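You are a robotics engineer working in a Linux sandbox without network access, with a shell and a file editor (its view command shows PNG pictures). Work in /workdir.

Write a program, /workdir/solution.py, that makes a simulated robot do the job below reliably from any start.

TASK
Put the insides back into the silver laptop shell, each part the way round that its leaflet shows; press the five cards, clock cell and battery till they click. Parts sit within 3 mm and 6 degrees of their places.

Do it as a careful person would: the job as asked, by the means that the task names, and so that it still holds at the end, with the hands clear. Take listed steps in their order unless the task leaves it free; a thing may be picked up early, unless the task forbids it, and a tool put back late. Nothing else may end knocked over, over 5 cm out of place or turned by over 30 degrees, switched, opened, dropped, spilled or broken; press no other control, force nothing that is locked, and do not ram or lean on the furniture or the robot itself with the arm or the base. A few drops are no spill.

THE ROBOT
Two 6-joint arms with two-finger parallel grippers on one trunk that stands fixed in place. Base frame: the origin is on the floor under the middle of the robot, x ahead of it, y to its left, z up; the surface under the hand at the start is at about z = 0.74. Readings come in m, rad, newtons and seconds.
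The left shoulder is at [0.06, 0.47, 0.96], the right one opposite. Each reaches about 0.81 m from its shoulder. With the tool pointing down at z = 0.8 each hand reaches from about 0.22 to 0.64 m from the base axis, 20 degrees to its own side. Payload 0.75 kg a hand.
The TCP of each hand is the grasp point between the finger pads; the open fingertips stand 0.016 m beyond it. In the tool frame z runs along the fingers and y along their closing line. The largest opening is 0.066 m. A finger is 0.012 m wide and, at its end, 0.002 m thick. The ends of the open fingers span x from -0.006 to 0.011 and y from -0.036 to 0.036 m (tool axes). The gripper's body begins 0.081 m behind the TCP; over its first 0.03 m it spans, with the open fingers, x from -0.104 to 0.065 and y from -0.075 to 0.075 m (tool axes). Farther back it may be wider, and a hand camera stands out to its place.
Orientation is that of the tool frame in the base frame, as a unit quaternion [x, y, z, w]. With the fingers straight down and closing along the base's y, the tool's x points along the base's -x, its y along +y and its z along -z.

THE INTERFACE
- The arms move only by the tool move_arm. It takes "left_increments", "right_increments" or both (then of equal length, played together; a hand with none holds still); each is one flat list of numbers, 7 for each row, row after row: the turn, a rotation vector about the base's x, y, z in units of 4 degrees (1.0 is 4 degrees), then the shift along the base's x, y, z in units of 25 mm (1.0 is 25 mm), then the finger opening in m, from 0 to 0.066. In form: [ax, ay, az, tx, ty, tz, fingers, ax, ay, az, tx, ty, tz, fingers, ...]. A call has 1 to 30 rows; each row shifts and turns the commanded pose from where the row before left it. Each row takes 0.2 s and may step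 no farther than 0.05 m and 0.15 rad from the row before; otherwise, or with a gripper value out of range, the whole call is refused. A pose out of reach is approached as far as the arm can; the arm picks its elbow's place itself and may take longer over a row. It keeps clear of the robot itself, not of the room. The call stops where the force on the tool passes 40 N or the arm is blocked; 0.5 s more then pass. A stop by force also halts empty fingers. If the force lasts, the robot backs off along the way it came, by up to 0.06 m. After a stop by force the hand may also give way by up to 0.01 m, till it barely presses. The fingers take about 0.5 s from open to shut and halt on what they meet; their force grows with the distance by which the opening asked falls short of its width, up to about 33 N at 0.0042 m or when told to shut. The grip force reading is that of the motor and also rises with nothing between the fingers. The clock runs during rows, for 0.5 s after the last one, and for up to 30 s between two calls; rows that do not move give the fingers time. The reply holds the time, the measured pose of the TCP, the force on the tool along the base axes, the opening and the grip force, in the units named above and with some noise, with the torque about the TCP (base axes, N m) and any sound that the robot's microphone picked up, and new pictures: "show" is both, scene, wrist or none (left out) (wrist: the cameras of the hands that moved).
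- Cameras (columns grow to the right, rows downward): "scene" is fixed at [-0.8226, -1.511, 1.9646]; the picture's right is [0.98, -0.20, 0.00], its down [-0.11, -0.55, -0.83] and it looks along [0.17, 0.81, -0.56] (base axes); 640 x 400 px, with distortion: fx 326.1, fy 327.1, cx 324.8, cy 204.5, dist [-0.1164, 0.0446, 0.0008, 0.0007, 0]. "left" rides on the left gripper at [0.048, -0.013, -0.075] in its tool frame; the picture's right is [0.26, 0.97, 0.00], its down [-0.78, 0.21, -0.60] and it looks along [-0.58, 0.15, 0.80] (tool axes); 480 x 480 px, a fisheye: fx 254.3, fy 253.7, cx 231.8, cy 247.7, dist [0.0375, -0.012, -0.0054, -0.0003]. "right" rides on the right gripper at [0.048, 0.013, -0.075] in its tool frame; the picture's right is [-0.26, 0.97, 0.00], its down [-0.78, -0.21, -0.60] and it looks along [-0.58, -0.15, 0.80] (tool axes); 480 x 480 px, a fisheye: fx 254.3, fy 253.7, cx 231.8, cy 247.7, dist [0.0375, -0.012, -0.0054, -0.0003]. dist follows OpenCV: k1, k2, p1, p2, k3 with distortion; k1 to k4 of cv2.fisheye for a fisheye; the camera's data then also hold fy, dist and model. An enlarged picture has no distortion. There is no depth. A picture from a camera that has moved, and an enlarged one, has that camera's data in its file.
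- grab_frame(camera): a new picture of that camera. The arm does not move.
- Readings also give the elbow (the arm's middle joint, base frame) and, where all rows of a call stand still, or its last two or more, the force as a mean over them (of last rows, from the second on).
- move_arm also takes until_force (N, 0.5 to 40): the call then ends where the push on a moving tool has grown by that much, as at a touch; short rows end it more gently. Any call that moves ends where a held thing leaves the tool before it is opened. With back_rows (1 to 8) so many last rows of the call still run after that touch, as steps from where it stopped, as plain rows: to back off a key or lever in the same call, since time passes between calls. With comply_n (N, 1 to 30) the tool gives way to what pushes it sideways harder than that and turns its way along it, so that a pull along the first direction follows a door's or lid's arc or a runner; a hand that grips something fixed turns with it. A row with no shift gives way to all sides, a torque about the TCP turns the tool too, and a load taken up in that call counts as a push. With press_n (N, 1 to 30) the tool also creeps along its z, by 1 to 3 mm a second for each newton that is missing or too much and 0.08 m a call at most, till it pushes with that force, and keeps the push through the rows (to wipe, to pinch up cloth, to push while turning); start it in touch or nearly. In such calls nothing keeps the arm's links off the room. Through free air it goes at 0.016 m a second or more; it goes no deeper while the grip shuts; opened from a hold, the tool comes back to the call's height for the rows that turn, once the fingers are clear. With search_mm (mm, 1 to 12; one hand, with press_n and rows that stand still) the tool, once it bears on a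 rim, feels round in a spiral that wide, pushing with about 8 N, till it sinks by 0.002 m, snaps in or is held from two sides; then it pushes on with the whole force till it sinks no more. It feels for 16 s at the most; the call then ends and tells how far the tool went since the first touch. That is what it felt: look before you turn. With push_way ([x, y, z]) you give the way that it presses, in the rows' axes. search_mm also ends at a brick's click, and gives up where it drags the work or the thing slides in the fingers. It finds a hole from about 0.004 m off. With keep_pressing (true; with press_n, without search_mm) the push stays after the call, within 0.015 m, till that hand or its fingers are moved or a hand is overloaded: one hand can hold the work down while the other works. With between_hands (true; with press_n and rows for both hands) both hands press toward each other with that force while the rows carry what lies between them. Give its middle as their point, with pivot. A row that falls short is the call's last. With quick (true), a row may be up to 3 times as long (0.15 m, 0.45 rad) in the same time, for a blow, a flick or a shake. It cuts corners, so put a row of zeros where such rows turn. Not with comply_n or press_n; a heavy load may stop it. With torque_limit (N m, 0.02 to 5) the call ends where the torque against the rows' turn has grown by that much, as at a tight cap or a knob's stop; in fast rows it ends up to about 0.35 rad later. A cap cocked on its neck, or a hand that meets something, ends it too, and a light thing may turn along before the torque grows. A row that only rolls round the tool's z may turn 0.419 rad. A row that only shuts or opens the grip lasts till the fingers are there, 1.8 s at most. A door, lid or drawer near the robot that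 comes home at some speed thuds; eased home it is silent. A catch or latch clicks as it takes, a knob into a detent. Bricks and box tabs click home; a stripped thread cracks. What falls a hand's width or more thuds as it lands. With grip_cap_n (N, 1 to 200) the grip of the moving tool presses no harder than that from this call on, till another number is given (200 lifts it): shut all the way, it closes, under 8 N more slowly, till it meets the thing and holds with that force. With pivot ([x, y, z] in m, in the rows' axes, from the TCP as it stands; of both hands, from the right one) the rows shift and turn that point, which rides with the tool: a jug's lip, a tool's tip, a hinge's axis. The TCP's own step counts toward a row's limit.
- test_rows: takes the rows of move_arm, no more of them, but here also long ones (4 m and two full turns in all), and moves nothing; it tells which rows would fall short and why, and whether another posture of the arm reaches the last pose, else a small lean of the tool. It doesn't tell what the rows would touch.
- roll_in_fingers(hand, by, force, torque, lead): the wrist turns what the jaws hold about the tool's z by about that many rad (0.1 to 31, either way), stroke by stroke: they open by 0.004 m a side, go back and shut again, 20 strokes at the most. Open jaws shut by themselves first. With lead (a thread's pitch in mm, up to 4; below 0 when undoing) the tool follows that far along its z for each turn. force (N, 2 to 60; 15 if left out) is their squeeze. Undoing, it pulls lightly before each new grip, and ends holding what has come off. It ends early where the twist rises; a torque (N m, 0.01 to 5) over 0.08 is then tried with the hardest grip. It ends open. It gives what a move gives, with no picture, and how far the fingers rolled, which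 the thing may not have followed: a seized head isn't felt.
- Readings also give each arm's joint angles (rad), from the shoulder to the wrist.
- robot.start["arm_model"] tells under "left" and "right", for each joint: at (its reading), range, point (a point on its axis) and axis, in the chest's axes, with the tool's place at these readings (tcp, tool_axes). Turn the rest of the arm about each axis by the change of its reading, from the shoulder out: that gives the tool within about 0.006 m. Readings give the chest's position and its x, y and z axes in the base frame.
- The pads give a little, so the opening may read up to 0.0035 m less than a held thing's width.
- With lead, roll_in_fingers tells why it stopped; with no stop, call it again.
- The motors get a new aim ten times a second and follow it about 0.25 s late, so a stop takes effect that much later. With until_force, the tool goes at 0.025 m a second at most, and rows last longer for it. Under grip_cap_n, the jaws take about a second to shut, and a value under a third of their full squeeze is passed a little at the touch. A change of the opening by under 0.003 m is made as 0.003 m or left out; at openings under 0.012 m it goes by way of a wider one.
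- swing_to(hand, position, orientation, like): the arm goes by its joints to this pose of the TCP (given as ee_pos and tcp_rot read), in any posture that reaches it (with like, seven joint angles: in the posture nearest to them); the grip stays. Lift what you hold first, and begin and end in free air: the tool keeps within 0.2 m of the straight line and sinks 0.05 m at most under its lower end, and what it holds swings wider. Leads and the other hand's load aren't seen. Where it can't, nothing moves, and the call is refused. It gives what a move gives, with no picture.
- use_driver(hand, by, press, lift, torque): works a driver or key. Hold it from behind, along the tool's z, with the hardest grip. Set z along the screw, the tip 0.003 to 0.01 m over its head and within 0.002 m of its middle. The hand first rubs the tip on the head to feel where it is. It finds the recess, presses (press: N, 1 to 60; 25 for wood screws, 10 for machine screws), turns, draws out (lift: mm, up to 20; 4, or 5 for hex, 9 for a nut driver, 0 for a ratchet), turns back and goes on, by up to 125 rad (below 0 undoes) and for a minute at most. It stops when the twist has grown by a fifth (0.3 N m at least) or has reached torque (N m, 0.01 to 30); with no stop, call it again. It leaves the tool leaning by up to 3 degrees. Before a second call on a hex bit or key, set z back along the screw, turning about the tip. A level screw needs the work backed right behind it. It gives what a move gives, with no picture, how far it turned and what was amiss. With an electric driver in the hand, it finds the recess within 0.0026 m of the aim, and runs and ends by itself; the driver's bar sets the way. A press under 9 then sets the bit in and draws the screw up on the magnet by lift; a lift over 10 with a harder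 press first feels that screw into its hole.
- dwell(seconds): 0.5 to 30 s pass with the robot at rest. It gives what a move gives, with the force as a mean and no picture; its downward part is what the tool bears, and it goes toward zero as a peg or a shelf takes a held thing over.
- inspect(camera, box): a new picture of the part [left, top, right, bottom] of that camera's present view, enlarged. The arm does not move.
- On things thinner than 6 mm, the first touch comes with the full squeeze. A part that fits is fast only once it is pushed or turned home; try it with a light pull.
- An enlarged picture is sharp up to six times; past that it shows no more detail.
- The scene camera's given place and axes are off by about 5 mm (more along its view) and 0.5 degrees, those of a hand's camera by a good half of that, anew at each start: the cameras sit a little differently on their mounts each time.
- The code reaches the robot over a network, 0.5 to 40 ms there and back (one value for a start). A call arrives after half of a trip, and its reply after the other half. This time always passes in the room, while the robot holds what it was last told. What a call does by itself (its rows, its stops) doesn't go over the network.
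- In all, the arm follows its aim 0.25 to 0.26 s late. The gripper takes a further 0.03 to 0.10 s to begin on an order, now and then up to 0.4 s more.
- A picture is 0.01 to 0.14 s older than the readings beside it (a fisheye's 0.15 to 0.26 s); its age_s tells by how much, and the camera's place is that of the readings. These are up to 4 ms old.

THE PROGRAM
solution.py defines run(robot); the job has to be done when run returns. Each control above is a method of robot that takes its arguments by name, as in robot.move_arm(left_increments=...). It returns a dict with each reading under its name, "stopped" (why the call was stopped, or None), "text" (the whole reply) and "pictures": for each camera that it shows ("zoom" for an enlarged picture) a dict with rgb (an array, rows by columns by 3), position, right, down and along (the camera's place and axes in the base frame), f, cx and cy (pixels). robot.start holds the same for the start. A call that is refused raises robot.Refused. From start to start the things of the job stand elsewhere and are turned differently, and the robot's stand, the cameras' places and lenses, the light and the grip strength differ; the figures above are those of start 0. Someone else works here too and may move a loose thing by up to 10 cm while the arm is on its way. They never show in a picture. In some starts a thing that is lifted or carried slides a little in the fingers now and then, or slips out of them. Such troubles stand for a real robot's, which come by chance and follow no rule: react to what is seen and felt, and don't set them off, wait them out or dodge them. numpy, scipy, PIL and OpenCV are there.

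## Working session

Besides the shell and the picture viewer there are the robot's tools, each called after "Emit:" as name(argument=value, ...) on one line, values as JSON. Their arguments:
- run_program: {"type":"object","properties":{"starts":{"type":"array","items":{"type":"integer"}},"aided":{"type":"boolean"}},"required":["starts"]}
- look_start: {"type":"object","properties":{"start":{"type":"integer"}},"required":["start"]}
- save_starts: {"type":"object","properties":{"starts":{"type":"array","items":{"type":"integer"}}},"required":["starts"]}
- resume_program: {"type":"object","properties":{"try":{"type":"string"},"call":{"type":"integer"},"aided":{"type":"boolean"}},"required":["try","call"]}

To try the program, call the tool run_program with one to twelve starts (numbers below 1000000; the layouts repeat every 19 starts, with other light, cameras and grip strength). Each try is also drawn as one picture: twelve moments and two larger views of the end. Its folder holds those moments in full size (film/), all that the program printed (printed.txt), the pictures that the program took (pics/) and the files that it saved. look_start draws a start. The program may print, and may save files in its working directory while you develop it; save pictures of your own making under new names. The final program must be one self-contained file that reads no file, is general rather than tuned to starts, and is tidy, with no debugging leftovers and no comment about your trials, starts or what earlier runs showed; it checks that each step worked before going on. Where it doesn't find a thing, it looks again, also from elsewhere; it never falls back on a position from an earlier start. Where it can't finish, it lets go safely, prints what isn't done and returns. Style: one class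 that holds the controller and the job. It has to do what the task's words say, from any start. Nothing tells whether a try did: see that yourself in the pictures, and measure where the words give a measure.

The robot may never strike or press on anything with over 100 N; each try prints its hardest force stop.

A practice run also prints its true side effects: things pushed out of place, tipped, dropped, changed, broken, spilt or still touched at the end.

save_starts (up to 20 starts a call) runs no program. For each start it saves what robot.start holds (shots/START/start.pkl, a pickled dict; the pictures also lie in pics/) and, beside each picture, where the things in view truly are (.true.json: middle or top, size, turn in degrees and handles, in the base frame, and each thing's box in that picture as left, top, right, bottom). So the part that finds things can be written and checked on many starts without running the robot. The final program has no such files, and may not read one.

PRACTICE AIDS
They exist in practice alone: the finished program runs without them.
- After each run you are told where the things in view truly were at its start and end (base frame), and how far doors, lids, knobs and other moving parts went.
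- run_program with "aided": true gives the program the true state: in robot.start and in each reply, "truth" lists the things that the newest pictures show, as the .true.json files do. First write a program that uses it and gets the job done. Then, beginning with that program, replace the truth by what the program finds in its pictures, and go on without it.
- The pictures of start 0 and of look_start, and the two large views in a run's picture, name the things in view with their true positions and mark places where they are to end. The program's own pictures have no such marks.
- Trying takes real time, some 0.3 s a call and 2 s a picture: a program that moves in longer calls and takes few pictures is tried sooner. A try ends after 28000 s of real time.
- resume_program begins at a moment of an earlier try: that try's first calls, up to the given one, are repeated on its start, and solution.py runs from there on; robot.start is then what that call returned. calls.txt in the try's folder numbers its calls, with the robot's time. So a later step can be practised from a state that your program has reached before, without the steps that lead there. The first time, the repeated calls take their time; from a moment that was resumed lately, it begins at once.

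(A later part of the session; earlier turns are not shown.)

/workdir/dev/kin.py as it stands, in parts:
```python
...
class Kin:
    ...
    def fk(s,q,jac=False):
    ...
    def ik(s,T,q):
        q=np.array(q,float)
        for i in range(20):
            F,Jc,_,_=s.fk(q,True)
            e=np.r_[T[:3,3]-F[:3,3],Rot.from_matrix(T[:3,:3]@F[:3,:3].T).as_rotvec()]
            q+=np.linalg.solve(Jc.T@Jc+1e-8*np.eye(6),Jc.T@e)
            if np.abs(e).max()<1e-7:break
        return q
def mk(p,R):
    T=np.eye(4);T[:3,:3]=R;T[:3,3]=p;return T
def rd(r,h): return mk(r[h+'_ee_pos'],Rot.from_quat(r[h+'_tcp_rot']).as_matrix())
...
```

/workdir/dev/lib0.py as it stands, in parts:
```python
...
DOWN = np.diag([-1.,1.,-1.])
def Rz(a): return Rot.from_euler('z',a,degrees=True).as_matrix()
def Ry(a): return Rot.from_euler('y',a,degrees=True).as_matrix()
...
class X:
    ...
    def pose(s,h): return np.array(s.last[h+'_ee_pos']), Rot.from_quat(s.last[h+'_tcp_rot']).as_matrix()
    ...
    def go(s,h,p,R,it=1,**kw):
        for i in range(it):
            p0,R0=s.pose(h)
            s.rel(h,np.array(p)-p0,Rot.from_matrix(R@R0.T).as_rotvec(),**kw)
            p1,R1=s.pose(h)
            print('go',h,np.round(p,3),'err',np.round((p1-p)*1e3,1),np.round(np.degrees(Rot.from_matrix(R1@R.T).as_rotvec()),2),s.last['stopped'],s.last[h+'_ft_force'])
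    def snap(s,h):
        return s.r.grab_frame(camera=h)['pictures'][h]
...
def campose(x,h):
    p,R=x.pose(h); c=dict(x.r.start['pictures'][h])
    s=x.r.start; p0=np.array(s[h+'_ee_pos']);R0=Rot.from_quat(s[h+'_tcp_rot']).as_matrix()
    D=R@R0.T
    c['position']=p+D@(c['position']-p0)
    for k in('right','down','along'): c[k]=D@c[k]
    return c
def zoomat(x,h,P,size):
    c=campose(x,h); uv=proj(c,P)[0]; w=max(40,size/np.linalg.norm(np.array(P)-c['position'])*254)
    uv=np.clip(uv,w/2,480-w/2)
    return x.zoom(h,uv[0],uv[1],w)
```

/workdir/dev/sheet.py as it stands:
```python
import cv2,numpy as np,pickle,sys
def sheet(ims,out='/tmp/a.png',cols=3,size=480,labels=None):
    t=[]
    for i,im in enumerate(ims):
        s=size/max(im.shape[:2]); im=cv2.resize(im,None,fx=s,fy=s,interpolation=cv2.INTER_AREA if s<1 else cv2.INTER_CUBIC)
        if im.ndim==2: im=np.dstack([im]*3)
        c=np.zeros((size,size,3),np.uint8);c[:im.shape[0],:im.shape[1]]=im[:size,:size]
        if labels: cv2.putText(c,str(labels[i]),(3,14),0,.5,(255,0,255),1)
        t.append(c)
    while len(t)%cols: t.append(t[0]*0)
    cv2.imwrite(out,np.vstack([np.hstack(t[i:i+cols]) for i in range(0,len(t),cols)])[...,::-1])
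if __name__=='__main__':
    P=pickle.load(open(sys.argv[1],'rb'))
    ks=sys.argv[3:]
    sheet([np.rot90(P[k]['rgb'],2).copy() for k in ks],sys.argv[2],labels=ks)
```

```bash
cd /workdir; cat > /tmp/t.py <<'EOF'
import sys;sys.path.insert(0,'dev')
from kin import *
np.set_printoptions(precision=1,suppress=True,linewidth=200)
am,log=pickle.load(open(f'runs/009_start1/P.pkl','rb'))
h='left'
K=Kin(am[h]);qp=None;qcp=None
for i,(cmd,r) in enumerate(log[:32]):
    qr=np.array(r[h+'_joint angles'])[J];T=rd(r,h)
    q=K.ik(T,qr);qc=K.ik(cmd[h],q)
    Jc=K.fk(q,True)[1];tau=-Jc.T@np.r_[r[h+'_ft_force'],r[h+'_wrist_torque']]
    if qp is not None: print(i,'dqc',np.round((qc-qcp)*1e3).astype(int),'e',np.round((qc-q)*1e3).astype(int),'tau',np.round(tau*100).astype(int),(cmd[h][:3,3]-T[:3,3])*1e3,round(r['clock'],1))
    qp=q;qcp=qc
EOF
python3 /tmp/t.py
```

```text
1 dqc [-38  16  20  34 -19 -24] e [  0  27 -10  -8   0   4] tau [-14 109  91 -11   2  -4] [ 1.2  0.8 -6.8] 4.1
2 dqc [ 53 -38  20 -73 -11  48] e [ 14  12 -11 -17   2  20] tau [ 35  -7 205   5 128  -7] [ 1.3 -3.2 -1.3] 5.3
3 dqc [-22  -5  -4  64  44 -58] e [ -1  12 -14  -8  -6   7] tau [ -32 -116   44  -15   83   -3] [ 5.5 -1.2 -0.7] 6.4
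4 dqc [-28  -8 -56 -40 -19  62] e [ -3   9 -21 -10  -4   9] tau [  13 -157  -88    6    1    3] [ 8.3 -1.7  2.2] 7.8
5 dqc [ 29  64  59 -19  41   1] e [ 16  32 -13 -11   1  15] tau [ 5 85 74 -5 14 -7] [-0.6 -3.6 -7.2] 9.1
6 dqc [  1 -14 -17  25  -9 -46] e [ 12  17 -30  -6   4   3] tau [  24 -131 -171    9  -54   -4] [ 6.5 -7.1  0.8] 10.2
7 dqc [ 13   0 -51 -21 -37   0] e [ 12  17 -24 -14   4  12] tau [  47  -65 -201   14 -106   -2] [ 4.6 -5.1 -0.5] 11.6
8 dqc [-24 -30   7 -10 -23 -15] e [ -2   3 -14 -15  -4   8] tau [ -15 -138   16  -26   68  -14] [ 6.6 -0.6  2.4] 12.9
9 dqc [48 39 15 78 51 17] e [ 11  24  -6 -10   2  16] tau [ 24 110  97  24  16  10] [-1.7 -1.5 -6.6] 14.3
10 dqc [-48  -5  48 -27  21  47] e [ -3  19 -11 -14   5  12] tau [-26  32 154 -10  75   8] [ 2.5  1.9 -3.6] 15.6
11 dqc [ 52 -13 -22 -52 -25 -66] e [ 11   6 -20 -15   2  11] tau [  47 -114  -46    8   12   -9] [ 5.5 -4.8  2.3] 17.0
12 dqc [-18 -38 -42   5 -45  61] e [ -2   6 -22  -9   1  15] tau [ -21 -178 -124    7  -15   14] [ 7.7 -2.3  3.5] 18.3
13 dqc [  6  22  65  25   8 -16] e [ 7 28 -8 -5 -2  7] tau [  7  85 107  13  36   6] [-0.6 -1.5 -7.6] 19.7
14 dqc [-60  48 -44  20   5  -2] e [ -1  28 -24 -11   1   9] tau [ -39  -57 -199  -13 -101    1] [ 6.4 -1.3 -3.9] 20.8
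15 dqc [-256  435 -787   -9  336  749] e [-10  21 -43   8  24  -4] tau [ -10    5 -294   -6 -230    5] [7.2 1.7 1.5] 23.8
16 dqc [-18  -6   8  13 -20 -21] e [-10  13 -32  14  20 -15] tau [-54  13 -48 -18 -49  -5] [5.2 1.3 2.1] 24.9
17 dqc [ 54 -14 -16 -50  -7  12] e [  0  -1 -33   7  12  -6] tau [  27 -179 -211    4  -89    9] [ 7.2 -3.4  9.7] 26.2
18 dqc [-41  27  47  65  65  -8] e [ -9  19 -14  17   9 -13] tau [-29 182 155 -10  45  -6] [ 1.   1.  -5.2] 27.6
19 dqc [ -1  11 -63 -54 -24  36] e [ -9  18 -29   7   8  -3] tau [   0 -111 -359  -10 -230    6] [ 6.1  1.8 -0.9] 28.7
20 dqc [  0 -26  17  12 -39  14] e [ -8  -8 -16  16   9  -4] tau [-42  46 341   6 241  14] [4.1 0.3 8.4] 30.1
21 dqc [-17 -14  32   2  -7 -48] e [-10  -5 -22  15  15 -17] tau [-34   4 245 -18 192  -8] [5.  1.2 8.8] 31.4
22 dqc [57 59  4  2 12 35] e [ -3  21 -23  12  17 -10] tau [ 62 188 139  33  24  10] [ 1.  -1.2 -4.3] 32.8
23 dqc [-72  -4  11  23  42 -39] e [ -5  14 -22   8  19 -10] tau [ 23 146 166   4  67  -9] [ 1.9  0.3 -0.9] 34.1
24 dqc [ 23   5 -78 -40 -36 -11] e [  1   8 -22   6   5 -16] tau [  25  -97 -350   -9 -228  -10] [ 4.5 -2.5  1.8] 35.5
25 dqc [ 45 -74  45  -1  35  49] e [  0 -13 -16   5  18   0] tau [ 34 -20 326  14 269   8] [ 2.3 -1.7 10.9] 36.8
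26 dqc [-55   0 -19  37 -39 -10] e [-11  -6 -33  16  15 -17] tau [ -34 -171   -5  -11   65   -7] [ 8.3  0.8 12.7] 38.2
27 dqc [ -7  20  -6  16 -19 -15] e [-11  14 -40  16  17 -18] tau [  19 -131 -226    8 -128   -8] [8.  1.2 4.3] 39.5
28 dqc [46 43 51 12 74 42] e [ -1  20 -26  12  17  -8] tau [ 48  97 -38  21 -66   6] [ 2.2 -2.7 -2.7] 40.9
29 dqc [-38 -45   3 -48 -12 -69] e [ -7  -8 -23   4  11 -13] tau [-58 -90 178 -36 172 -11] [ 6.7  1.1 10. ] 42.2
30 dqc [  584   -36    61    11   -67 -1676] e [ 13  -1   1 -22 -20  16] tau [   9 -151 -400    6 -233   -8] [ 1.1 -4.4  0.4] 46.9
31 dqc [-31 -18   8 -18  16 -30] e [  5 -20  11 -23 -15  12] tau [-34 -46  60 -25  70 -10] [2.5 0.2 6.8] 48.1
```

```bash
cd /workdir; cat > /tmp/t.py <<'EOF'
import sys;sys.path.insert(0,'dev')
from kin import *
np.set_printoptions(precision=1,suppress=True,linewidth=200)
for s in (1,2,3):
  am,log=pickle.load(open(f'runs/009_start{s}/P.pkl','rb'))
  st=pickle.load(open(f'shots/{s}/start.pkl','rb'))
  for h in('left','right'):
    K=Kin(am[h]);A=[];B=[];W=[];qp=None
    for i,(cmd,r) in enumerate(log):
        qr=np.array(r[h+'_joint angles'])[J];T=rd(r,h)
        q=K.ik(T,qr);qc=K.ik(cmd[h],q)
        F,Jc,ax,pt=K.fk(q,True);Ji=np.linalg.inv(Jc)
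        # lever arms of elbow->wrist mid, wrist->tool com
        lev=lambda j,X: np.cross(X-pt[j],[0,0,-1])@ax[j]
        com=F[:3,3]-F[:3,2]*0.11
        if qp is not None and i%15:
            for j in range(6):
                m=(q-qp)[j]
                if abs(m)>0.005:
                    row=np.zeros(6+6+3+1)
                    row[:3]=-Ji[j,:3];row[3:6]=-Ji[j,3:]@F[:3,:3];row[6+j]=np.sign(m)
                    if j==1: row[12]=lev(1,com);row[15]=np.sign(m)*(abs(lev(1,com))-.4)
                    if j==2: row[13]=lev(2,com)
                    if j in(3,4): row[14]=lev(j,com)
                    A.append(row);B.append((qc-q)[j]*1e3);W.append(j)
        qp=q
    A=np.array(A);B=np.array(B);W=np.array(W)
    x=np.linalg.lstsq(A,B,rcond=None)[0];res=B-A@x
    R0=rd(st,h)[:3,:3]
    print(s,h,'p0',x[:3],'r0',x[3:6],'to down',Rot.from_matrix(R0.T@np.diag([-1,1,-1])).as_rotvec()*1e3,'b',x[6:12],'g',x[12:],'res',np.array([res[W==j].std() for j in range(6)]))
EOF
python3 /tmp/t.py
```

```text
1 left p0 [ 0.3 -0.4  8.3] r0 [ 20.5 -14.7  -0.8] to down [ 18. -14.  -2.] b [ 4.7 10.8  5.7  1.4  0.9  3.1] g [-42.8 -33.8 -85.8  21. ] res [2.3 3.1 4.1 3.8 4.1 4.8]
1 right p0 [-1.4 -1.8  8.5] r0 [-17.3  -9.2   0.1] to down [-20. -12.   6.] b [2.6 9.9 7.1 0.9 2.  4.7] g [-50.5 -17.8 -24.8  30.4] res [3.3 3.5 4.5 3.6 4.3 4.3]
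2 left p0 [-0.1 -1.1 10.7] r0 [ 19.7 -16.1   1.5] to down [ 18. -14.  -4.] b [ 3.6 10.1  8.   1.9  1.6  4.7] g [-50.6 -21.9  18.3  26.7] res [3.3 4.1 4.4 3.2 4.4 5.1]
2 right p0 [-1.  -0.9  8.3] r0 [-15.9 -13.5   1.2] to down [-16. -14.   6.] b [ 3.2 10.3  5.6  1.6  0.8  4.5] g [ -46.3  -26.5 -145.7   24.3] res [3.3 3.4 3.9 3.2 3.8 4.4]
3 left p0 [ 0.4 -1.  11.9] r0 [ 22.7 -14.3  -0.8] to down [ 18. -14.  -4.] b [ 3.5 10.2  5.2  1.4  1.3  2.7] g [-48.2 -25.3 -63.5  23.2] res [3.1 3.3 5.4 4.1 4.3 5.5]
3 right p0 [ 0.9 -0.7  8.4] r0 [-13.5 -16.2   2.8] to down [-12. -14.   4.] b [ 3.8 10.6  6.6  1.1  0.7  3.5] g [-49.4 -16.7 -46.5  20.8] res [4.1 2.7 4.1 3.3 3.1 4.8]
```

```bash
cd /workdir; cat > dev/e6.py <<'EOF'
BAND=np.array([3.6,12.5,8.,2.,3.,4.])*1e-3
def run(robot):
    rng=np.random.default_rng(1)
    st=robot.start; last=st; log=[]
    K={h:Kin(st['arm_model'][h]) for h in('left','right')}
    cmd={h:mk(np.array(st[h+'_ee_pos'])+[0,0,.009],DOWN) for h in K}
    cen={h:np.array([0,.015,.005,0,.005,0]) for h in K}
    def qnow(h): return K[h].ik(rd(last,h),np.array(last[h+'_joint angles'])[J])
    def move(targets,extra=2):
        nonlocal last
        n=1;D={};q0={};QC={};QD={}
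        for h,T in targets.items():
            q0[h]=q=qnow(h);QD[h]=qd=K[h].ik(T,q);dq=qd-q
            QC[h]=qc=qd+cen[h]+BAND*np.clip(dq/0.0012,-1,1)
            T=K[h].fk(qc)
            dp=T[:3,3]-cmd[h][:3,3];dr=Rot.from_matrix(T[:3,:3]@cmd[h][:3,:3].T).as_rotvec();D[h]=(dp,dr)
            n=max(n,int(np.ceil(max(np.linalg.norm(dp)/.03,np.linalg.norm(dr)/.12))))
            cmd[h]=T
        kw={}
        for h,(dp,dr) in D.items():
            kw[h+'_increments']=[float(v) for v in (list(np.degrees(dr)/n/4)+list(dp/n/.025)+[.066])*n+([0]*6+[.066])*extra]
        last=robot.move_arm(**kw)
        out={}
        for h in targets:
            q=qnow(h);e=QC[h]-q;m=q-q0[h]
            log.append((h,extra,q0[h],QD[h],QC[h],q,cen[h].copy(),last[h+'_ft_force'],last[h+'_wrist_torque']))
            moved=np.abs(m)>0.0012
            new=np.where(moved,e-np.sign(m)*BAND,np.clip(cen[h],e-BAND*0.8,e+BAND*0.8))
            cen[h]+= (new-cen[h])*np.where(np.abs(m)>.1,1,.6)
            out[h]=np.linalg.norm(rd(last,h)[:3,3]-targets[h][:3,3])*1e3
        return out
    for (a,b,yaw,tilt,extra) in [(.35,.3,0,0,1),(.4,.12,-70,0,4),(.6,.25,0,30,2)]:
        base={h:mk([a,b*s,.85],Rz(yaw*s)@Ry(-tilt)@DOWN) for h,s in(('left',1),('right',-1))}
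        move(base)
        for i in range(7):
            T={h:mk(base[h][:3,3]+rng.normal(size=3)*[.002,.01][i%2],base[h][:3,:3]) for h in K}
            E=[move(T,extra) for k in range(5)]
            print(extra,[' '.join('%.1f'%e[h] for e in E) for h in K])
    pickle.dump((st['arm_model'],log),open('P.pkl','wb'))
EOF
cat dev/lib0.py dev/kin.py dev/e6.py > solution.py
```

```text
(no output)
```

Emit:
run_program(starts=[3])

```text
start 3: the program ran to its end; ended at 135 s after 108 calls; force stops 0; side effects: none; picture: runs/010_start3/film.png
truly, at the start (base frame, m): silver laptop shell middle [0.363, 0.001, 0.749], turned -93.0 degrees; blue main board middle [0.299, 0.289, 0.748], turned -90.0 degrees; black blower middle [0.259, 0.488, 0.745], turned -36.0 degrees; disk caddy middle [0.384, 0.432, 0.745], turned -99.0 degrees; slim disc drive middle [0.294, -0.334, 0.747], turned -104.0 degrees; card reader middle [0.273, -0.478, 0.744], turned 129.0 degrees; small port board middle [0.638, -0.456, 0.744], turned 59.0 degrees; yellow charging jack middle [0.307, -0.228, 0.747], turned -102.0 degrees; small speaker middle [0.654, 0.263, 0.746], turned 102.0 degrees; left lid hinge middle [0.563, 0.481, 0.766], turned 0.0 degrees; small speaker middle [0.535, -0.172, 0.746], turned -170.0 degrees; right lid hinge middle [0.688, 0.348, 0.766], turned -163.0 degrees; copper heat pipe middle [0.489, 0.28, 0.746], turned -97.0 degrees; dual core chip middle [0.531, -0.464, 0.755], turned -2.0 degrees; long battery block middle [0.558, 0.025, 0.749], turned -79.0 degrees; memory card middle [0.538, -0.268, 0.754], turned -92.0 degrees
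truly, at the end (base frame, m): silver laptop shell middle [0.363, 0.001, 0.749], turned -93.0 degrees; blue main board middle [0.299, 0.289, 0.748], turned -90.0 degrees; black blower middle [0.259, 0.488, 0.745], turned -36.0 degrees; disk caddy middle [0.384, 0.432, 0.745], turned -99.0 degrees; slim disc drive middle [0.294, -0.334, 0.747], turned -104.0 degrees; card reader middle [0.273, -0.478, 0.744], turned 129.0 degrees; small port board middle [0.638, -0.456, 0.744], turned 59.0 degrees; yellow charging jack middle [0.307, -0.228, 0.747], turned -102.0 degrees; small speaker middle [0.654, 0.263, 0.746], turned 102.0 degrees; left lid hinge middle [0.563, 0.481, 0.766], turned 0.0 degrees; small speaker middle [0.535, -0.172, 0.746], turned -170.0 degrees; right lid hinge middle [0.688, 0.348, 0.766], turned -163.0 degrees; copper heat pipe middle [0.489, 0.28, 0.746], turned -97.0 degrees; dual core chip middle [0.531, -0.464, 0.755], turned -2.0 degrees; long battery block middle [0.558, 0.025, 0.749], turned -79.0 degrees; memory card middle [0.538, -0.268, 0.754], turned -92.0 degrees
1 ['3.3 4.3 1.1 0.3 1.4', '4.7 4.2 2.4 1.3 0.8']
1 ['3.1 1.6 2.5 1.5 2.1', '3.0 2.0 4.0 2.2 2.8']
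1 ['1.4 3.4 1.3 0.9 1.4', '2.9 2.7 2.1 2.2 2.3']
1 ['1.6 2.4 1.0 0.9 1.3', '2.7 1.4 2.6 3.3 1.1']
1 ['1.3 1.8 0.2 1.0 2.2', '3.8 2.4 2.7 1.7 1.9']
1 ['1.7 0.7 1.0 1.7 1.6', '2.6 1.6 0.7 0.8 2.3']
1 ['0.9 1.5 1.4 0.6 1.7', '1.4 1.6 1.2 1.0 2.0']
4 ['1.5 1.3 1.1 0.9 0.5', '2.0 1.1 1.0 6.2 3.2']
4 ['1.0 2.0 3.1 2.4 2.8', '2.0 0.8 0.9 1.8 2.7']
4 ['1.8 2.0 1.4 0.7 0.7', '1.6 1.6 1.0 1.0 2.0']
4 ['0.7 0.2 0.2 0.2 1.3', '1.9 2.3 0.7 0.5 0.6']
4 ['1.9 2.3 1.2 2.3 1.4', '2.0 0.9 1.0 0.7 2.3']
4 ['1.0 1.8 6.3 1.6 1.3', '1.6 0.8 4.7 1.0 1.0']
4 ['1.9 1.0 3.1 1.2 1.9', '2.2 0.3 1.8 1.2 1.3']
2 ['4.5 1.2 1.7 4.3 1.6', '1.9 1.9 1.4 2.1 0.9']
2 ['1.5 1.5 1.4 0.5 2.3', '2.9 1.8 1.1 1.1 1.1']
2 ['0.8 2.5 3.3 2.4 2.9', '3.3 3.1 1.5 1.1 3.2']
2 ['3.7 0.9 0.6 0.6 0.7', '2.8 2.6 2.5 2.3 2.4']
2 ['1.9 1.2 1.3 0.9 0.5', '3.3 4.6 1.7 2.4 1.7']
2 ['1.2 1.6 1.4 4.1 1.1', '0.7 1.0 0.9 1.3 1.3']
2 ['1.7 0.7 2.5 0.8 1.6', '0.3 2.2 0.2 0.9 1.1']
```

```bash
cd /workdir; cat > dev/plot.py <<'EOF'
import cv2,numpy as np
def plot(panels,out='/tmp/a.png',cols=1,W=1400,H=220):
    ims=[];col=[(200,0,0),(0,0,220),(0,150,0),(0,150,200),(150,0,150),(90,90,90)]
    for title,series in panels:
        im=np.full((H,W,3),255,np.uint8)
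        xs=np.concatenate([np.asarray(s[0],float) for s in series]);ys=np.concatenate([np.asarray(s[1],float) for s in series])
        x0,x1,y0,y1=xs.min(),xs.max()+1e-9,ys.min(),ys.max()+1e-9
        f=lambda x,y:np.c_[50+(np.asarray(x)-x0)/(x1-x0)*(W-60),H-15-(np.asarray(y)-y0)/(y1-y0)*(H-30)].astype(int)
        for lo,hi,ax in((x0,x1,0),(y0,y1,1)):
            st=10**np.floor(np.log10((hi-lo)/2));st*=(2 if (hi-lo)/st>12 else 1)
            for v in np.arange(np.ceil(lo/st)*st,hi,st):
                a=f([v,v],[y0,y1]) if ax==0 else f([x0,x1],[v,v])
                cv2.line(im,tuple(map(int,a[0])),tuple(map(int,a[1])),(225,225,225));cv2.putText(im,'%g'%round(v,6),(int(a[0][0])-5,H-3) if ax==0 else (2,int(a[0][1])+4),0,.35,(0,0,0))
        for i,s in enumerate(series):
            p=f(s[0],s[1])
            if len(s)<3: cv2.polylines(im,[p.astype(np.int32)],False,col[i%6],1,cv2.LINE_AA)
            for a in p: cv2.circle(im,tuple(map(int,a)),2,col[i%6],-1)
        cv2.putText(im,title,(55,12),0,.45,(0,0,0));ims.append(im)
    while len(ims)%cols: ims.append(ims[0]*0+255)
    cv2.imwrite(out,np.vstack([np.hstack(ims[i:i+cols]) for i in range(0,len(ims),cols)]))
EOF
cat > /tmp/t.py <<'EOF'
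import sys;sys.path.insert(0,'dev')
from kin import *
from plot import *
am,log=pickle.load(open(f'runs/010_start3/P.pkl','rb'))
L=[l for l in log if l[0]=='right'][37:72]
QD=np.array([l[3] for l in L]);QC=np.array([l[4] for l in L]);Q=np.array([l[5] for l in L])
t=np.arange(len(L))
plot([('j%d: q-qd blue, qc-qd red'%j,[(t,(Q-QD)[:,j]*1e3),(t,(QC-QD)[:,j]*1e3),(t,(QD-QD.mean(0))[:,j]*1e3*.3)]) for j in range(6)],H=170)
EOF
python3 /tmp/t.py
```

```text
(no output)
```

View /tmp/a.png

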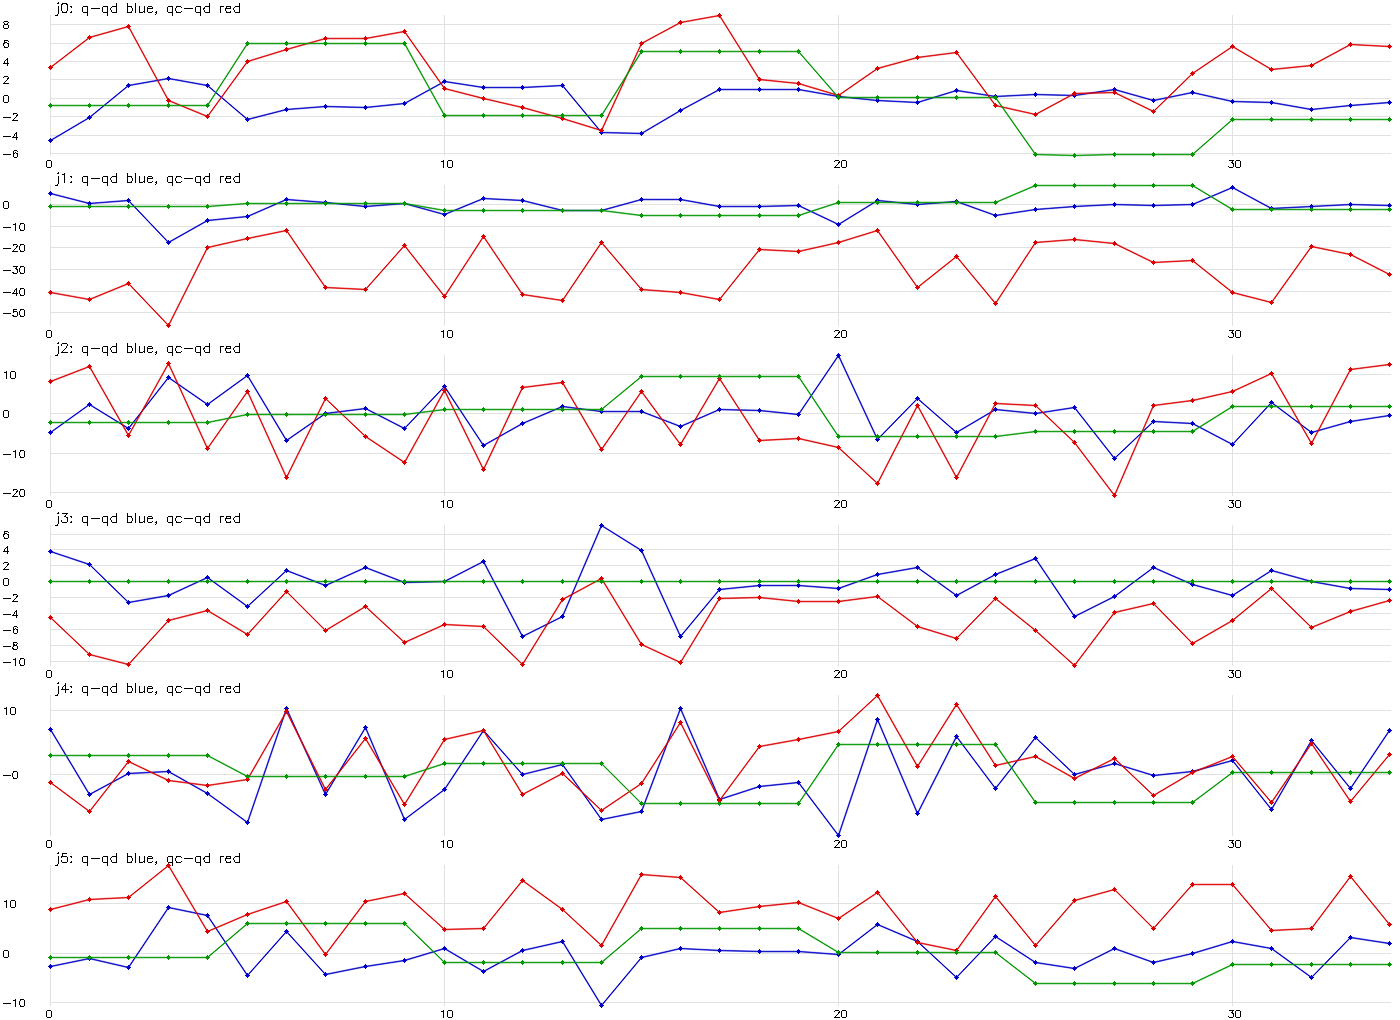

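```bash
cd /workdir; cat > dev/e7.py <<'EOF'
def run(robot):
    st=robot.start; last=st; log=[]
    K={h:Kin(st['arm_model'][h]) for h in('left','right')}
    cmd={h:mk(np.array(st[h+'_ee_pos'])+[0,0,.009],DOWN) for h in K}
    def qnow(h): return K[h].ik(rd(last,h),np.array(last[h+'_joint angles'])[J])
    def move(targets,extra=1):
        nonlocal last
        n=1;D={}
        for h,qc in targets.items():
            T=K[h].fk(qc)
            dp=T[:3,3]-cmd[h][:3,3];dr=Rot.from_matrix(T[:3,:3]@cmd[h][:3,:3].T).as_rotvec();D[h]=(dp,dr)
            n=max(n,int(np.ceil(max(np.linalg.norm(dp)/.03,np.linalg.norm(dr)/.12))))
            cmd[h]=T
        kw={}
        for h,(dp,dr) in D.items():
            kw[h+'_increments']=[float(v) for v in (list(np.degrees(dr)/n/4)+list(dp/n/.025)+[.066])*n+([0]*6+[.066])*extra]
        last=robot.move_arm(**kw)
        log.append({h:(targets[h],qnow(h),np.array(last[h+'_joint angles'])[J],last[h+'_ft_force'],last[h+'_wrist_torque']) for h in K})
    q0={h:K[h].ik(mk([.42,.25*s,.85],DOWN),qnow(h)) for h,s in(('left',1),('right',-1))}
    move(q0)
    seq=np.r_[np.arange(1,11),np.arange(9,-11,-1),np.arange(-9,1),[8,8,-8,-8,8,-8,4,-4,0,0]]
    for jl,jr in((0,3),(1,4),(2,5)):
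        for v in seq:
            move({h:q0[h]+np.eye(6)[j]*v*[.0015,.003,.0025,.0015,.0015,.0015][j] for h,j in(('left',jl),('right',jr))})
    pickle.dump((st['arm_model'],log),open('P.pkl','wb'))
EOF
cat dev/lib0.py dev/kin.py dev/e7.py > solution.py
```

```text
(no output)
```

Emit:
run_program(starts=[3])

```text
start 3: the program ran to its end; ended at 139 s after 151 calls; force stops 0; side effects: none; picture: runs/011_start3/film.png
truly, at the start (base frame, m): silver laptop shell middle [0.363, 0.001, 0.749], turned -93.0 degrees; blue main board middle [0.299, 0.289, 0.748], turned -90.0 degrees; black blower middle [0.259, 0.488, 0.745], turned -36.0 degrees; disk caddy middle [0.384, 0.432, 0.745], turned -99.0 degrees; slim disc drive middle [0.294, -0.334, 0.747], turned -104.0 degrees; card reader middle [0.273, -0.478, 0.744], turned 129.0 degrees; small port board middle [0.638, -0.456, 0.744], turned 59.0 degrees; yellow charging jack middle [0.307, -0.228, 0.747], turned -102.0 degrees; small speaker middle [0.654, 0.263, 0.746], turned 102.0 degrees; left lid hinge middle [0.563, 0.481, 0.766], turned 0.0 degrees; small speaker middle [0.535, -0.172, 0.746], turned -170.0 degrees; right lid hinge middle [0.688, 0.348, 0.766], turned -163.0 degrees; copper heat pipe middle [0.489, 0.28, 0.746], turned -97.0 degrees; dual core chip middle [0.531, -0.464, 0.755], turned -2.0 degrees; long battery block middle [0.558, 0.025, 0.749], turned -79.0 degrees; memory card middle [0.538, -0.268, 0.754], turned -92.0 degrees
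truly, at the end (base frame, m): silver laptop shell middle [0.363, 0.001, 0.749], turned -93.0 degrees; blue main board middle [0.299, 0.289, 0.748], turned -90.0 degrees; black blower middle [0.259, 0.488, 0.745], turned -36.0 degrees; disk caddy middle [0.384, 0.432, 0.745], turned -99.0 degrees; slim disc drive middle [0.294, -0.334, 0.747], turned -104.0 degrees; card reader middle [0.273, -0.478, 0.744], turned 129.0 degrees; small port board middle [0.638, -0.456, 0.744], turned 59.0 degrees; yellow charging jack middle [0.307, -0.228, 0.747], turned -102.0 degrees; small speaker middle [0.654, 0.263, 0.746], turned 102.0 degrees; left lid hinge middle [0.563, 0.481, 0.766], turned 0.0 degrees; small speaker middle [0.535, -0.172, 0.746], turned -170.0 degrees; right lid hinge middle [0.688, 0.348, 0.766], turned -163.0 degrees; copper heat pipe middle [0.489, 0.28, 0.746], turned -97.0 degrees; dual core chip middle [0.531, -0.464, 0.755], turned -2.0 degrees; long battery block middle [0.558, 0.025, 0.749], turned -79.0 degrees; memory card middle [0.538, -0.268, 0.754], turned -92.0 degrees
```

```bash
cd /workdir; cat > /tmp/t.py <<'EOF'
import sys;sys.path.insert(0,'dev')
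from kin import *
from plot import *
am,log=pickle.load(open(f'runs/011_start3/P.pkl','rb'))
P=[]
for j in range(6):
  for h in('left','right'):
    QC=np.array([l[h][0] for l in log]);Q=np.array([l[h][1] for l in log]);QR=np.array([l[h][2] for l in log]);t=np.arange(len(Q))
    P.append(('%s j%d q blue, cmd red'%(h,j),[(t,(Q-Q[0])[:,j]*1e3),(t,(QC-QC[0])[:,j]*1e3)]))
plot(P,cols=2,W=750,H=180)
EOF
python3 /tmp/t.py
```

```text
(no output)
```

View /tmp/a.png

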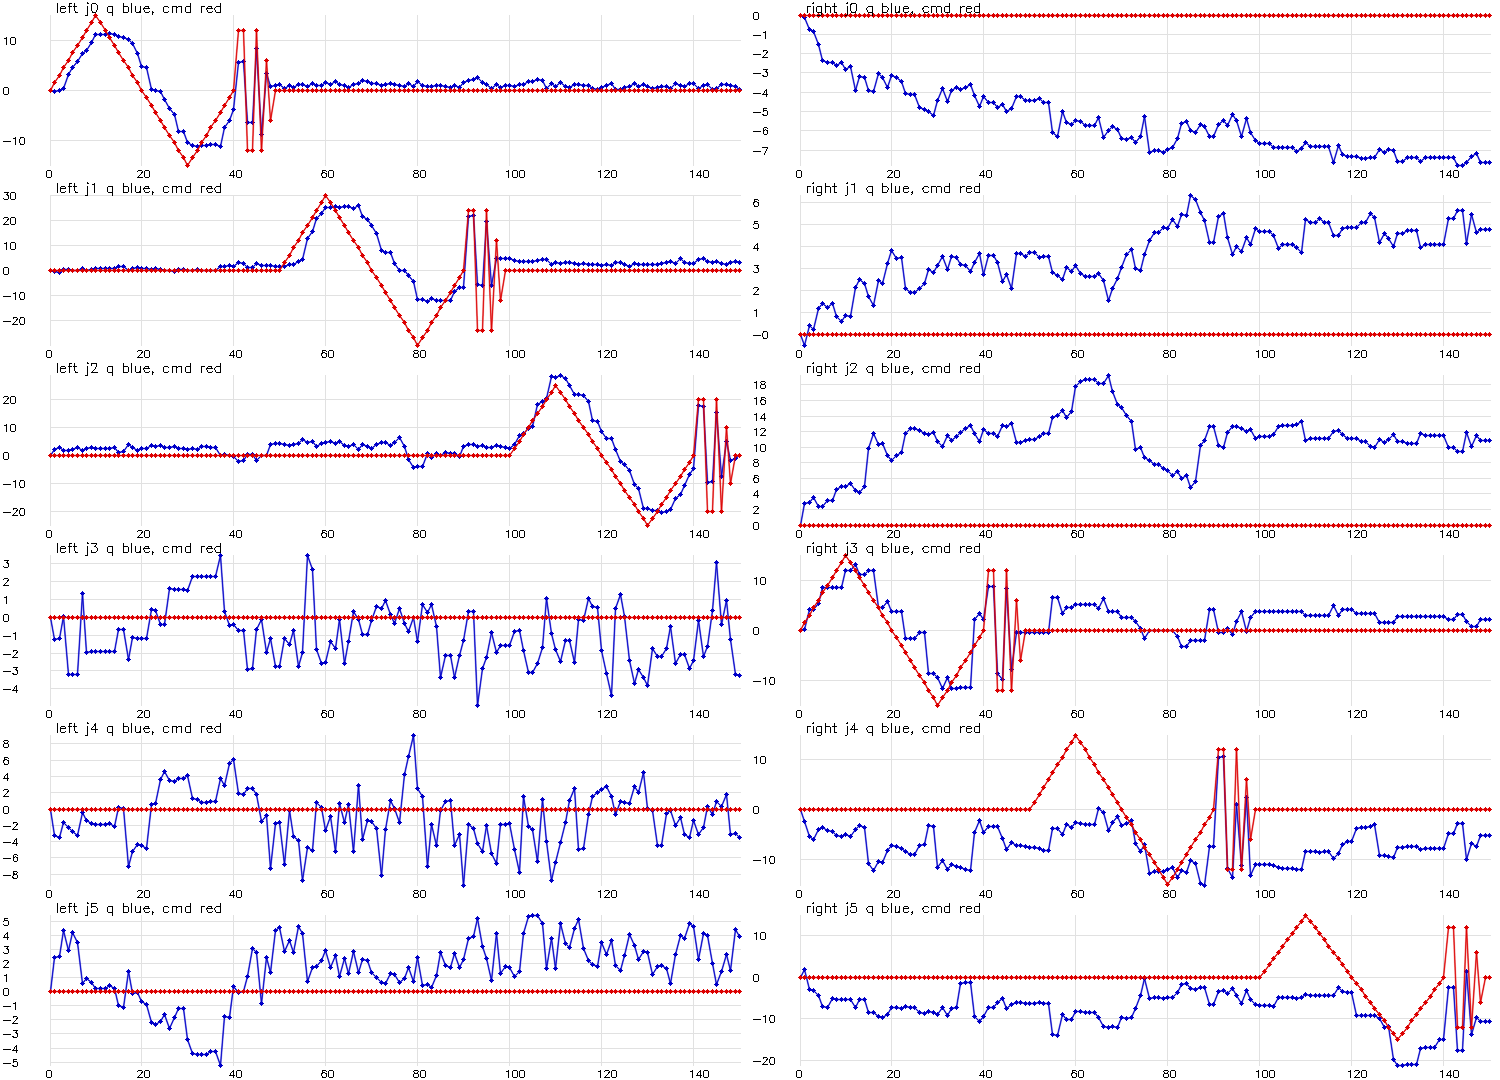

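```bash
cd /workdir; cat > dev/e8.py <<'EOF'
def run(robot):
    st=robot.start; last=st; log=[]
    K={h:Kin(st['arm_model'][h]) for h in('left','right')}
    def qnow(h): return K[h].ik(rd(last,h),np.array(last[h+'_joint angles'])[J])
    x=X(robot);x.go('left',[.42,.25,.85],DOWN);x.go('right',[.42,-.25,.85],DOWN)
    def mv(tag,rl,rr,**kw):
        nonlocal last
        f=lambda rows:[float(v) for r in rows for v in list(np.array(r[:3])/np.radians(4))+list(np.array(r[3:])/25)+[.066]]
        last=robot.move_arm(left_increments=f(rl),right_increments=f(rr),**kw)
        log.append((tag,{h:(rd(last,h),qnow(h),np.array(last[h+'_joint angles'])[J],last[h+'_ft_force']) for h in K}))
    Z=[0]*6
    for tag,d,n in(('z20',20,1),('z20slow',20,10),('z3',3,1)):
        for i in range(12):
            for s in(1,-1):
                mv((tag,s),[[0,0,0,0,0,s*d/n]]*n+[Z]*3,[[0,0,0,s*d/n*.8,s*d/n*.6,0]]*n+[Z]*3)
    for i in range(12):
        mv(('roll',1),[[0,0,.03,0,0,0],[0,0,-.03,0,0,0]]+[Z]*3,[[0,0,0,0,0,1.5],[0,0,0,0,0,-1.5]]+[Z]*3)
    for i in range(12):
        mv(('still',1),[Z]*5,[Z]*5)
    pickle.dump((st['arm_model'],log),open('P.pkl','wb'))
EOF
cat dev/lib0.py dev/kin.py dev/e8.py > solution.py
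```

```text
(no output)
```

Emit:
run_program(starts=[3])

```text
start 3: the program ran to its end; ended at 177 s after 98 calls; force stops 0; side effects: none; picture: runs/012_start3/film.png
truly, at the start (base frame, m): silver laptop shell middle [0.363, 0.001, 0.749], turned -93.0 degrees; blue main board middle [0.299, 0.289, 0.748], turned -90.0 degrees; black blower middle [0.259, 0.488, 0.745], turned -36.0 degrees; disk caddy middle [0.384, 0.432, 0.745], turned -99.0 degrees; slim disc drive middle [0.294, -0.334, 0.747], turned -104.0 degrees; card reader middle [0.273, -0.478, 0.744], turned 129.0 degrees; small port board middle [0.638, -0.456, 0.744], turned 59.0 degrees; yellow charging jack middle [0.307, -0.228, 0.747], turned -102.0 degrees; small speaker middle [0.654, 0.263, 0.746], turned 102.0 degrees; left lid hinge middle [0.563, 0.481, 0.766], turned 0.0 degrees; small speaker middle [0.535, -0.172, 0.746], turned -170.0 degrees; right lid hinge middle [0.688, 0.348, 0.766], turned -163.0 degrees; copper heat pipe middle [0.489, 0.28, 0.746], turned -97.0 degrees; dual core chip middle [0.531, -0.464, 0.755], turned -2.0 degrees; long battery block middle [0.558, 0.025, 0.749], turned -79.0 degrees; memory card middle [0.538, -0.268, 0.754], turned -92.0 degrees
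truly, at the end (base frame, m): silver laptop shell middle [0.363, 0.001, 0.749], turned -93.0 degrees; blue main board middle [0.299, 0.289, 0.748], turned -90.0 degrees; black blower middle [0.259, 0.488, 0.745], turned -36.0 degrees; disk caddy middle [0.384, 0.432, 0.745], turned -99.0 degrees; slim disc drive middle [0.294, -0.334, 0.747], turned -104.0 degrees; card reader middle [0.273, -0.478, 0.744], turned 129.0 degrees; small port board middle [0.638, -0.456, 0.744], turned 59.0 degrees; yellow charging jack middle [0.307, -0.228, 0.747], turned -102.0 degrees; small speaker middle [0.654, 0.263, 0.746], turned 102.0 degrees; left lid hinge middle [0.563, 0.481, 0.766], turned 0.0 degrees; small speaker middle [0.535, -0.172, 0.746], turned -170.0 degrees; right lid hinge middle [0.688, 0.348, 0.766], turned -163.0 degrees; copper heat pipe middle [0.489, 0.28, 0.746], turned -97.0 degrees; dual core chip middle [0.531, -0.464, 0.755], turned -2.0 degrees; long battery block middle [0.558, 0.025, 0.749], turned -79.0 degrees; memory card middle [0.538, -0.268, 0.754], turned -92.0 degrees
go left [0.42 0.25 0.85] err [-2.9 -0.2  3. ] [-0.23  0.23  0.23] None [3.6, -2.7, 0.7]
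go right [ 0.42 -0.25  0.85] err [-0.4  2.5  6.1] [ 0.34 -0.46 -0.23] None [0.6, 1.3, 2.9]
```

```bash
cd /workdir; cat > /tmp/t.py <<'EOF'
import sys;sys.path.insert(0,'dev')
from kin import *
np.set_printoptions(precision=1,suppress=True,linewidth=200)
am,log=pickle.load(open(f'runs/012_start3/P.pkl','rb'))
tags=list(dict.fromkeys(l[0] for l in log))
for h in('left','right'):
  for t in tags:
    L=[l[1][h] for l in log if l[0]==t][1:]
    P=np.array([l[0][:3,3] for l in L])*1e3;Q=np.array([l[1] for l in L])*1e3;QR=np.array([l[2] for l in L])*1e3
    print(h,t,'pos',P.mean(0),'sd',P.std(0),'q sd',Q.std(0),'qread sd',QR.std(0))
L=[l[1]['left'] for l in log if l[0]==('z20',-1)]
Q=np.array([l[2] for l in L])*1e3;print((Q-Q.mean(0)).T)
EOF
python3 /tmp/t.py
```

```text
left ('z20', 1) pos [413.4 252.4 865. ] sd [0.7 0.4 0.4] q sd [1.5 2.4 3.6 1.7 2.5 3.7] qread sd [1.5 2.2 3.5 0.9 2.2 3. ]
left ('z20', -1) pos [418.8 249.4 857.8] sd [0.8 0.3 0.6] q sd [1.6 2.8 3.8 1.9 2.3 4. ] qread sd [1.5 2.4 3.5 1.2 2.3 3. ]
left ('z20slow', 1) pos [414.4 253.  865.7] sd [0.4 0.2 0.3] q sd [0.6 0.9 2.1 0.8 2.  1.2] qread sd [0.  0.7 1.9 1.  1.6 0. ]
left ('z20slow', -1) pos [419.3 250.1 858.2] sd [0.2 0.2 0.4] q sd [0.3 1.  1.6 0.8 2.  0.9] qread sd [0.  1.  1.4 1.  1.5 0. ]
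left ('z3', 1) pos [417.2 251.5 856.5] sd [0.2 0.2 0.5] q sd [0.3 1.  1.  0.7 2.2 0.6] qread sd [0.9 0.9 0.  0.  1.9 0. ]
left ('z3', -1) pos [418.1 251.  856.4] sd [0.2 0.1 0.5] q sd [0.3 1.  0.7 0.4 2.1 0.4] qread sd [0.9 0.5 0.  0.  2.1 0. ]
left ('roll', 1) pos [417.7 251.6 855.2] sd [0.5 0.4 0.2] q sd [0.4 0.6 0.6 1.9 3.8 3.8] qread sd [0.8 0.9 0.4 1.5 3.5 3.7]
left ('still', 1) pos [417.9 251.  854.2] sd [0.1 0.  0.2] q sd [0.2 0.4 0.4 0.5 0.6 0.9] qread sd [0.  0.6 0.  0.  0.4 0.5]
right ('z20', 1) pos [ 433.1 -239.5  851.4] sd [0.7 0.8 0.8] q sd [0.7 3.7 5.  0.6 3.1 1.2] qread sd [0.7 3.7 5.  0.9 2.6 1.2]
right ('z20', -1) pos [ 418.4 -248.7  845.8] sd [1.  0.8 0.8] q sd [0.8 3.6 5.2 0.7 2.9 1.1] qread sd [0.5 4.2 5.5 0.6 3.1 0.4]
right ('z20slow', 1) pos [ 433.4 -240.3  851.1] sd [0.3 0.3 0.4] q sd [0.4 1.2 1.8 0.4 1.1 0.6] qread sd [0.6 1.3 1.7 0.  1.3 1. ]
right ('z20slow', -1) pos [ 418.3 -249.7  845.2] sd [0.3 0.2 0.3] q sd [0.4 1.  1.7 0.6 1.1 0.6] qread sd [1.  1.1 1.5 0.  1.2 0.9]
right ('z3', 1) pos [ 418.3 -250.3  846.6] sd [0.3 0.3 0.8] q sd [0.4 1.4 1.7 0.6 1.5 0.6] qread sd [0.  1.7 1.4 0.  0.9 0.6]
right ('z3', -1) pos [ 418.5 -250.2  846.5] sd [0.5 0.3 0.7] q sd [0.6 1.2 1.6 0.9 1.1 1. ] qread sd [0.  1.6 1.4 0.  1.1 0.6]
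right ('roll', 1) pos [ 418.8 -250.5  847.8] sd [0.2 0.2 0. ] q sd [0.3 1.4 2.2 0.5 2.1 0.6] qread sd [0.  1.2 1.2 0.  1.3 0. ]
right ('still', 1) pos [ 418.  -250.8  848.1] sd [0.1 0.  0.1] q sd [0.2 0.6 0.6 0.4 0.6 0.4] qread sd [0.  1.  0.9 0.  0.  0. ]
[[ 1.8  1.8  1.8  1.8 -0.2 -0.2 -0.2 -0.2 -0.2 -0.2 -2.2 -3.2]
 [-3.8 -1.8 -1.8  0.2  0.2 -1.8  0.2  0.2  5.2  5.2 -1.8  0.2]
 [ 9.4  4.4  4.4 -2.6 -1.6 -1.6 -1.6 -1.6 -6.6 -4.6  4.4 -2.6]
 [-0.5 -0.5 -0.5 -0.5 -0.5 -0.5 -0.5 -0.5 -0.5 -0.5  2.5  2.5]
 [-5.4 -2.4 -2.4  2.6  1.6  2.6  1.6  1.6  1.6  1.6 -4.4  1.6]
 [ 3.7  1.7  1.7  1.7  1.7  1.7  0.7  0.7  0.7 -1.3 -6.3 -6.3]]
```

```bash
cd /workdir; cat > dev/e9.py <<'EOF'
def run(robot):
    x=X(robot)
    import builtins
    pr=builtins.print; builtins.print=lambda *a,**k:None
    th={}
    for t in robot.start['truth']: th.setdefault(t['name'],t)
    sh=th['silver laptop shell'];c=np.array(sh['centre']);Rs=Rz(sh['yaw'])
    out=[]
    def keep(tag,h,p): out.append((tag,h,p,{k:v for k,v in x.last.items() if k.startswith(h)}))
    def look(tag,h,P,yaw,size,hgt=.09,tilt=0,wide=False):
        R=Rz(yaw)@Ry(-tilt)@DOWN
        cam=campose(x,h);p0,R0=x.pose(h);off=R0.T@(cam['position']-p0)
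        d=R@np.array([-.18,.05*(1 if h=='left' else -1),1.]);d/=np.linalg.norm(d)
        pc=np.array(P)-d*(hgt+.075)
        p=pc-R@off
        if p[2]<.815: p=p-d*(.815-p[2])/abs(d[2])
        x.go(h,p,R,extra=3)
        if wide: keep(tag+'_w',h,x.snap(h))
        keep(tag,h,zoomat(x,h,P,size))
    x.go('right',[0.30,-0.45,1.0],DOWN)
    for h,s in(('left',1),('right',-1)):
        for yaw in (0,-90*s):
            for u,v in((.145,-.08),(.145,0),(.145,.08),(.06,.08),(.06,0),(.06,-.08),(0,-.07),(0,.07)):
                P=c+Rs@[u*-s,v,0]
                look('shell',h,P,yaw,.13,wide=(v==0 or u==0),tilt=0 if yaw==0 else 20)
        if h=='left':
            b=th['blue main board']
            for yaw in(0,-90,90):
                look('board',h,b['centre'],yaw,.24,.17,wide=True)
                for u,v in((-.035,-.045),(-.035,.045),(.035,.045),(.035,-.045)):
                    look('board',h,np.array(b['centre'])+Rz(b['yaw'])@[u,v,0],yaw,.105,.06,tilt=15 if yaw else 0)
        x.go(h,[0.30,0.45*s,1.0],DOWN)
    pickle.dump((robot.start['arm_model'],robot.start['truth'],out),open('P.pkl','wb'))
EOF
cat dev/lib0.py dev/kin.py dev/e9.py > solution.py
```

```text
(no output)
```

Emit:
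run_program(starts=[3], aided=true)

```text
start 3: the program ran to its end; ended at 99 s after 116 calls; force stops 0; side effects: none; picture: runs/013_start3/film.png
truly, at the start (base frame, m): silver laptop shell middle [0.363, 0.001, 0.749], turned -93.0 degrees; blue main board middle [0.299, 0.289, 0.748], turned -90.0 degrees; black blower middle [0.259, 0.488, 0.745], turned -36.0 degrees; disk caddy middle [0.384, 0.432, 0.745], turned -99.0 degrees; slim disc drive middle [0.294, -0.334, 0.747], turned -104.0 degrees; card reader middle [0.273, -0.478, 0.744], turned 129.0 degrees; small port board middle [0.638, -0.456, 0.744], turned 59.0 degrees; yellow charging jack middle [0.307, -0.228, 0.747], turned -102.0 degrees; small speaker middle [0.654, 0.263, 0.746], turned 102.0 degrees; left lid hinge middle [0.563, 0.481, 0.766], turned 0.0 degrees; small speaker middle [0.535, -0.172, 0.746], turned -170.0 degrees; right lid hinge middle [0.688, 0.348, 0.766], turned -163.0 degrees; copper heat pipe middle [0.489, 0.28, 0.746], turned -97.0 degrees; dual core chip middle [0.531, -0.464, 0.755], turned -2.0 degrees; long battery block middle [0.558, 0.025, 0.749], turned -79.0 degrees; memory card middle [0.538, -0.268, 0.754], turned -92.0 degrees
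truly, at the end (base frame, m): silver laptop shell middle [0.363, 0.001, 0.749], turned -93.0 degrees; blue main board middle [0.299, 0.289, 0.748], turned -90.0 degrees; black blower middle [0.259, 0.488, 0.745], turned -36.0 degrees; disk caddy middle [0.384, 0.432, 0.745], turned -99.0 degrees; slim disc drive middle [0.294, -0.334, 0.747], turned -104.0 degrees; card reader middle [0.273, -0.478, 0.744], turned 129.0 degrees; small port board middle [0.638, -0.456, 0.744], turned 59.0 degrees; yellow charging jack middle [0.307, -0.228, 0.747], turned -102.0 degrees; small speaker middle [0.535, -0.172, 0.746], turned -170.0 degrees; right lid hinge middle [0.688, 0.348, 0.766], turned -163.0 degrees; copper heat pipe middle [0.489, 0.28, 0.746], turned -97.0 degrees; dual core chip middle [0.531, -0.464, 0.755], turned -2.0 degrees; long battery block middle [0.558, 0.025, 0.749], turned -79.0 degrees; memory card middle [0.538, -0.268, 0.754], turned -92.0 degrees; memory card middle [0.536, -0.333, 0.754], turned 88.0 degrees; storage card middle [0.537, -0.396, 0.754], turned -92.0 degrees
```

```bash
cd /workdir; cat > /tmp/t.py <<'EOF'
import sys;sys.path.insert(0,'dev')
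from sheet import *
am,tr,out=pickle.load(open(f'runs/013_start3/P.pkl','rb'))
L=[(i,o) for i,o in enumerate(out)]
sheet([o[2]['rgb'] for i,o in L],cols=12,size=130,labels=[i for i,o in L])
EOF
python3 /tmp/t.py
```

```text
(no output)
```

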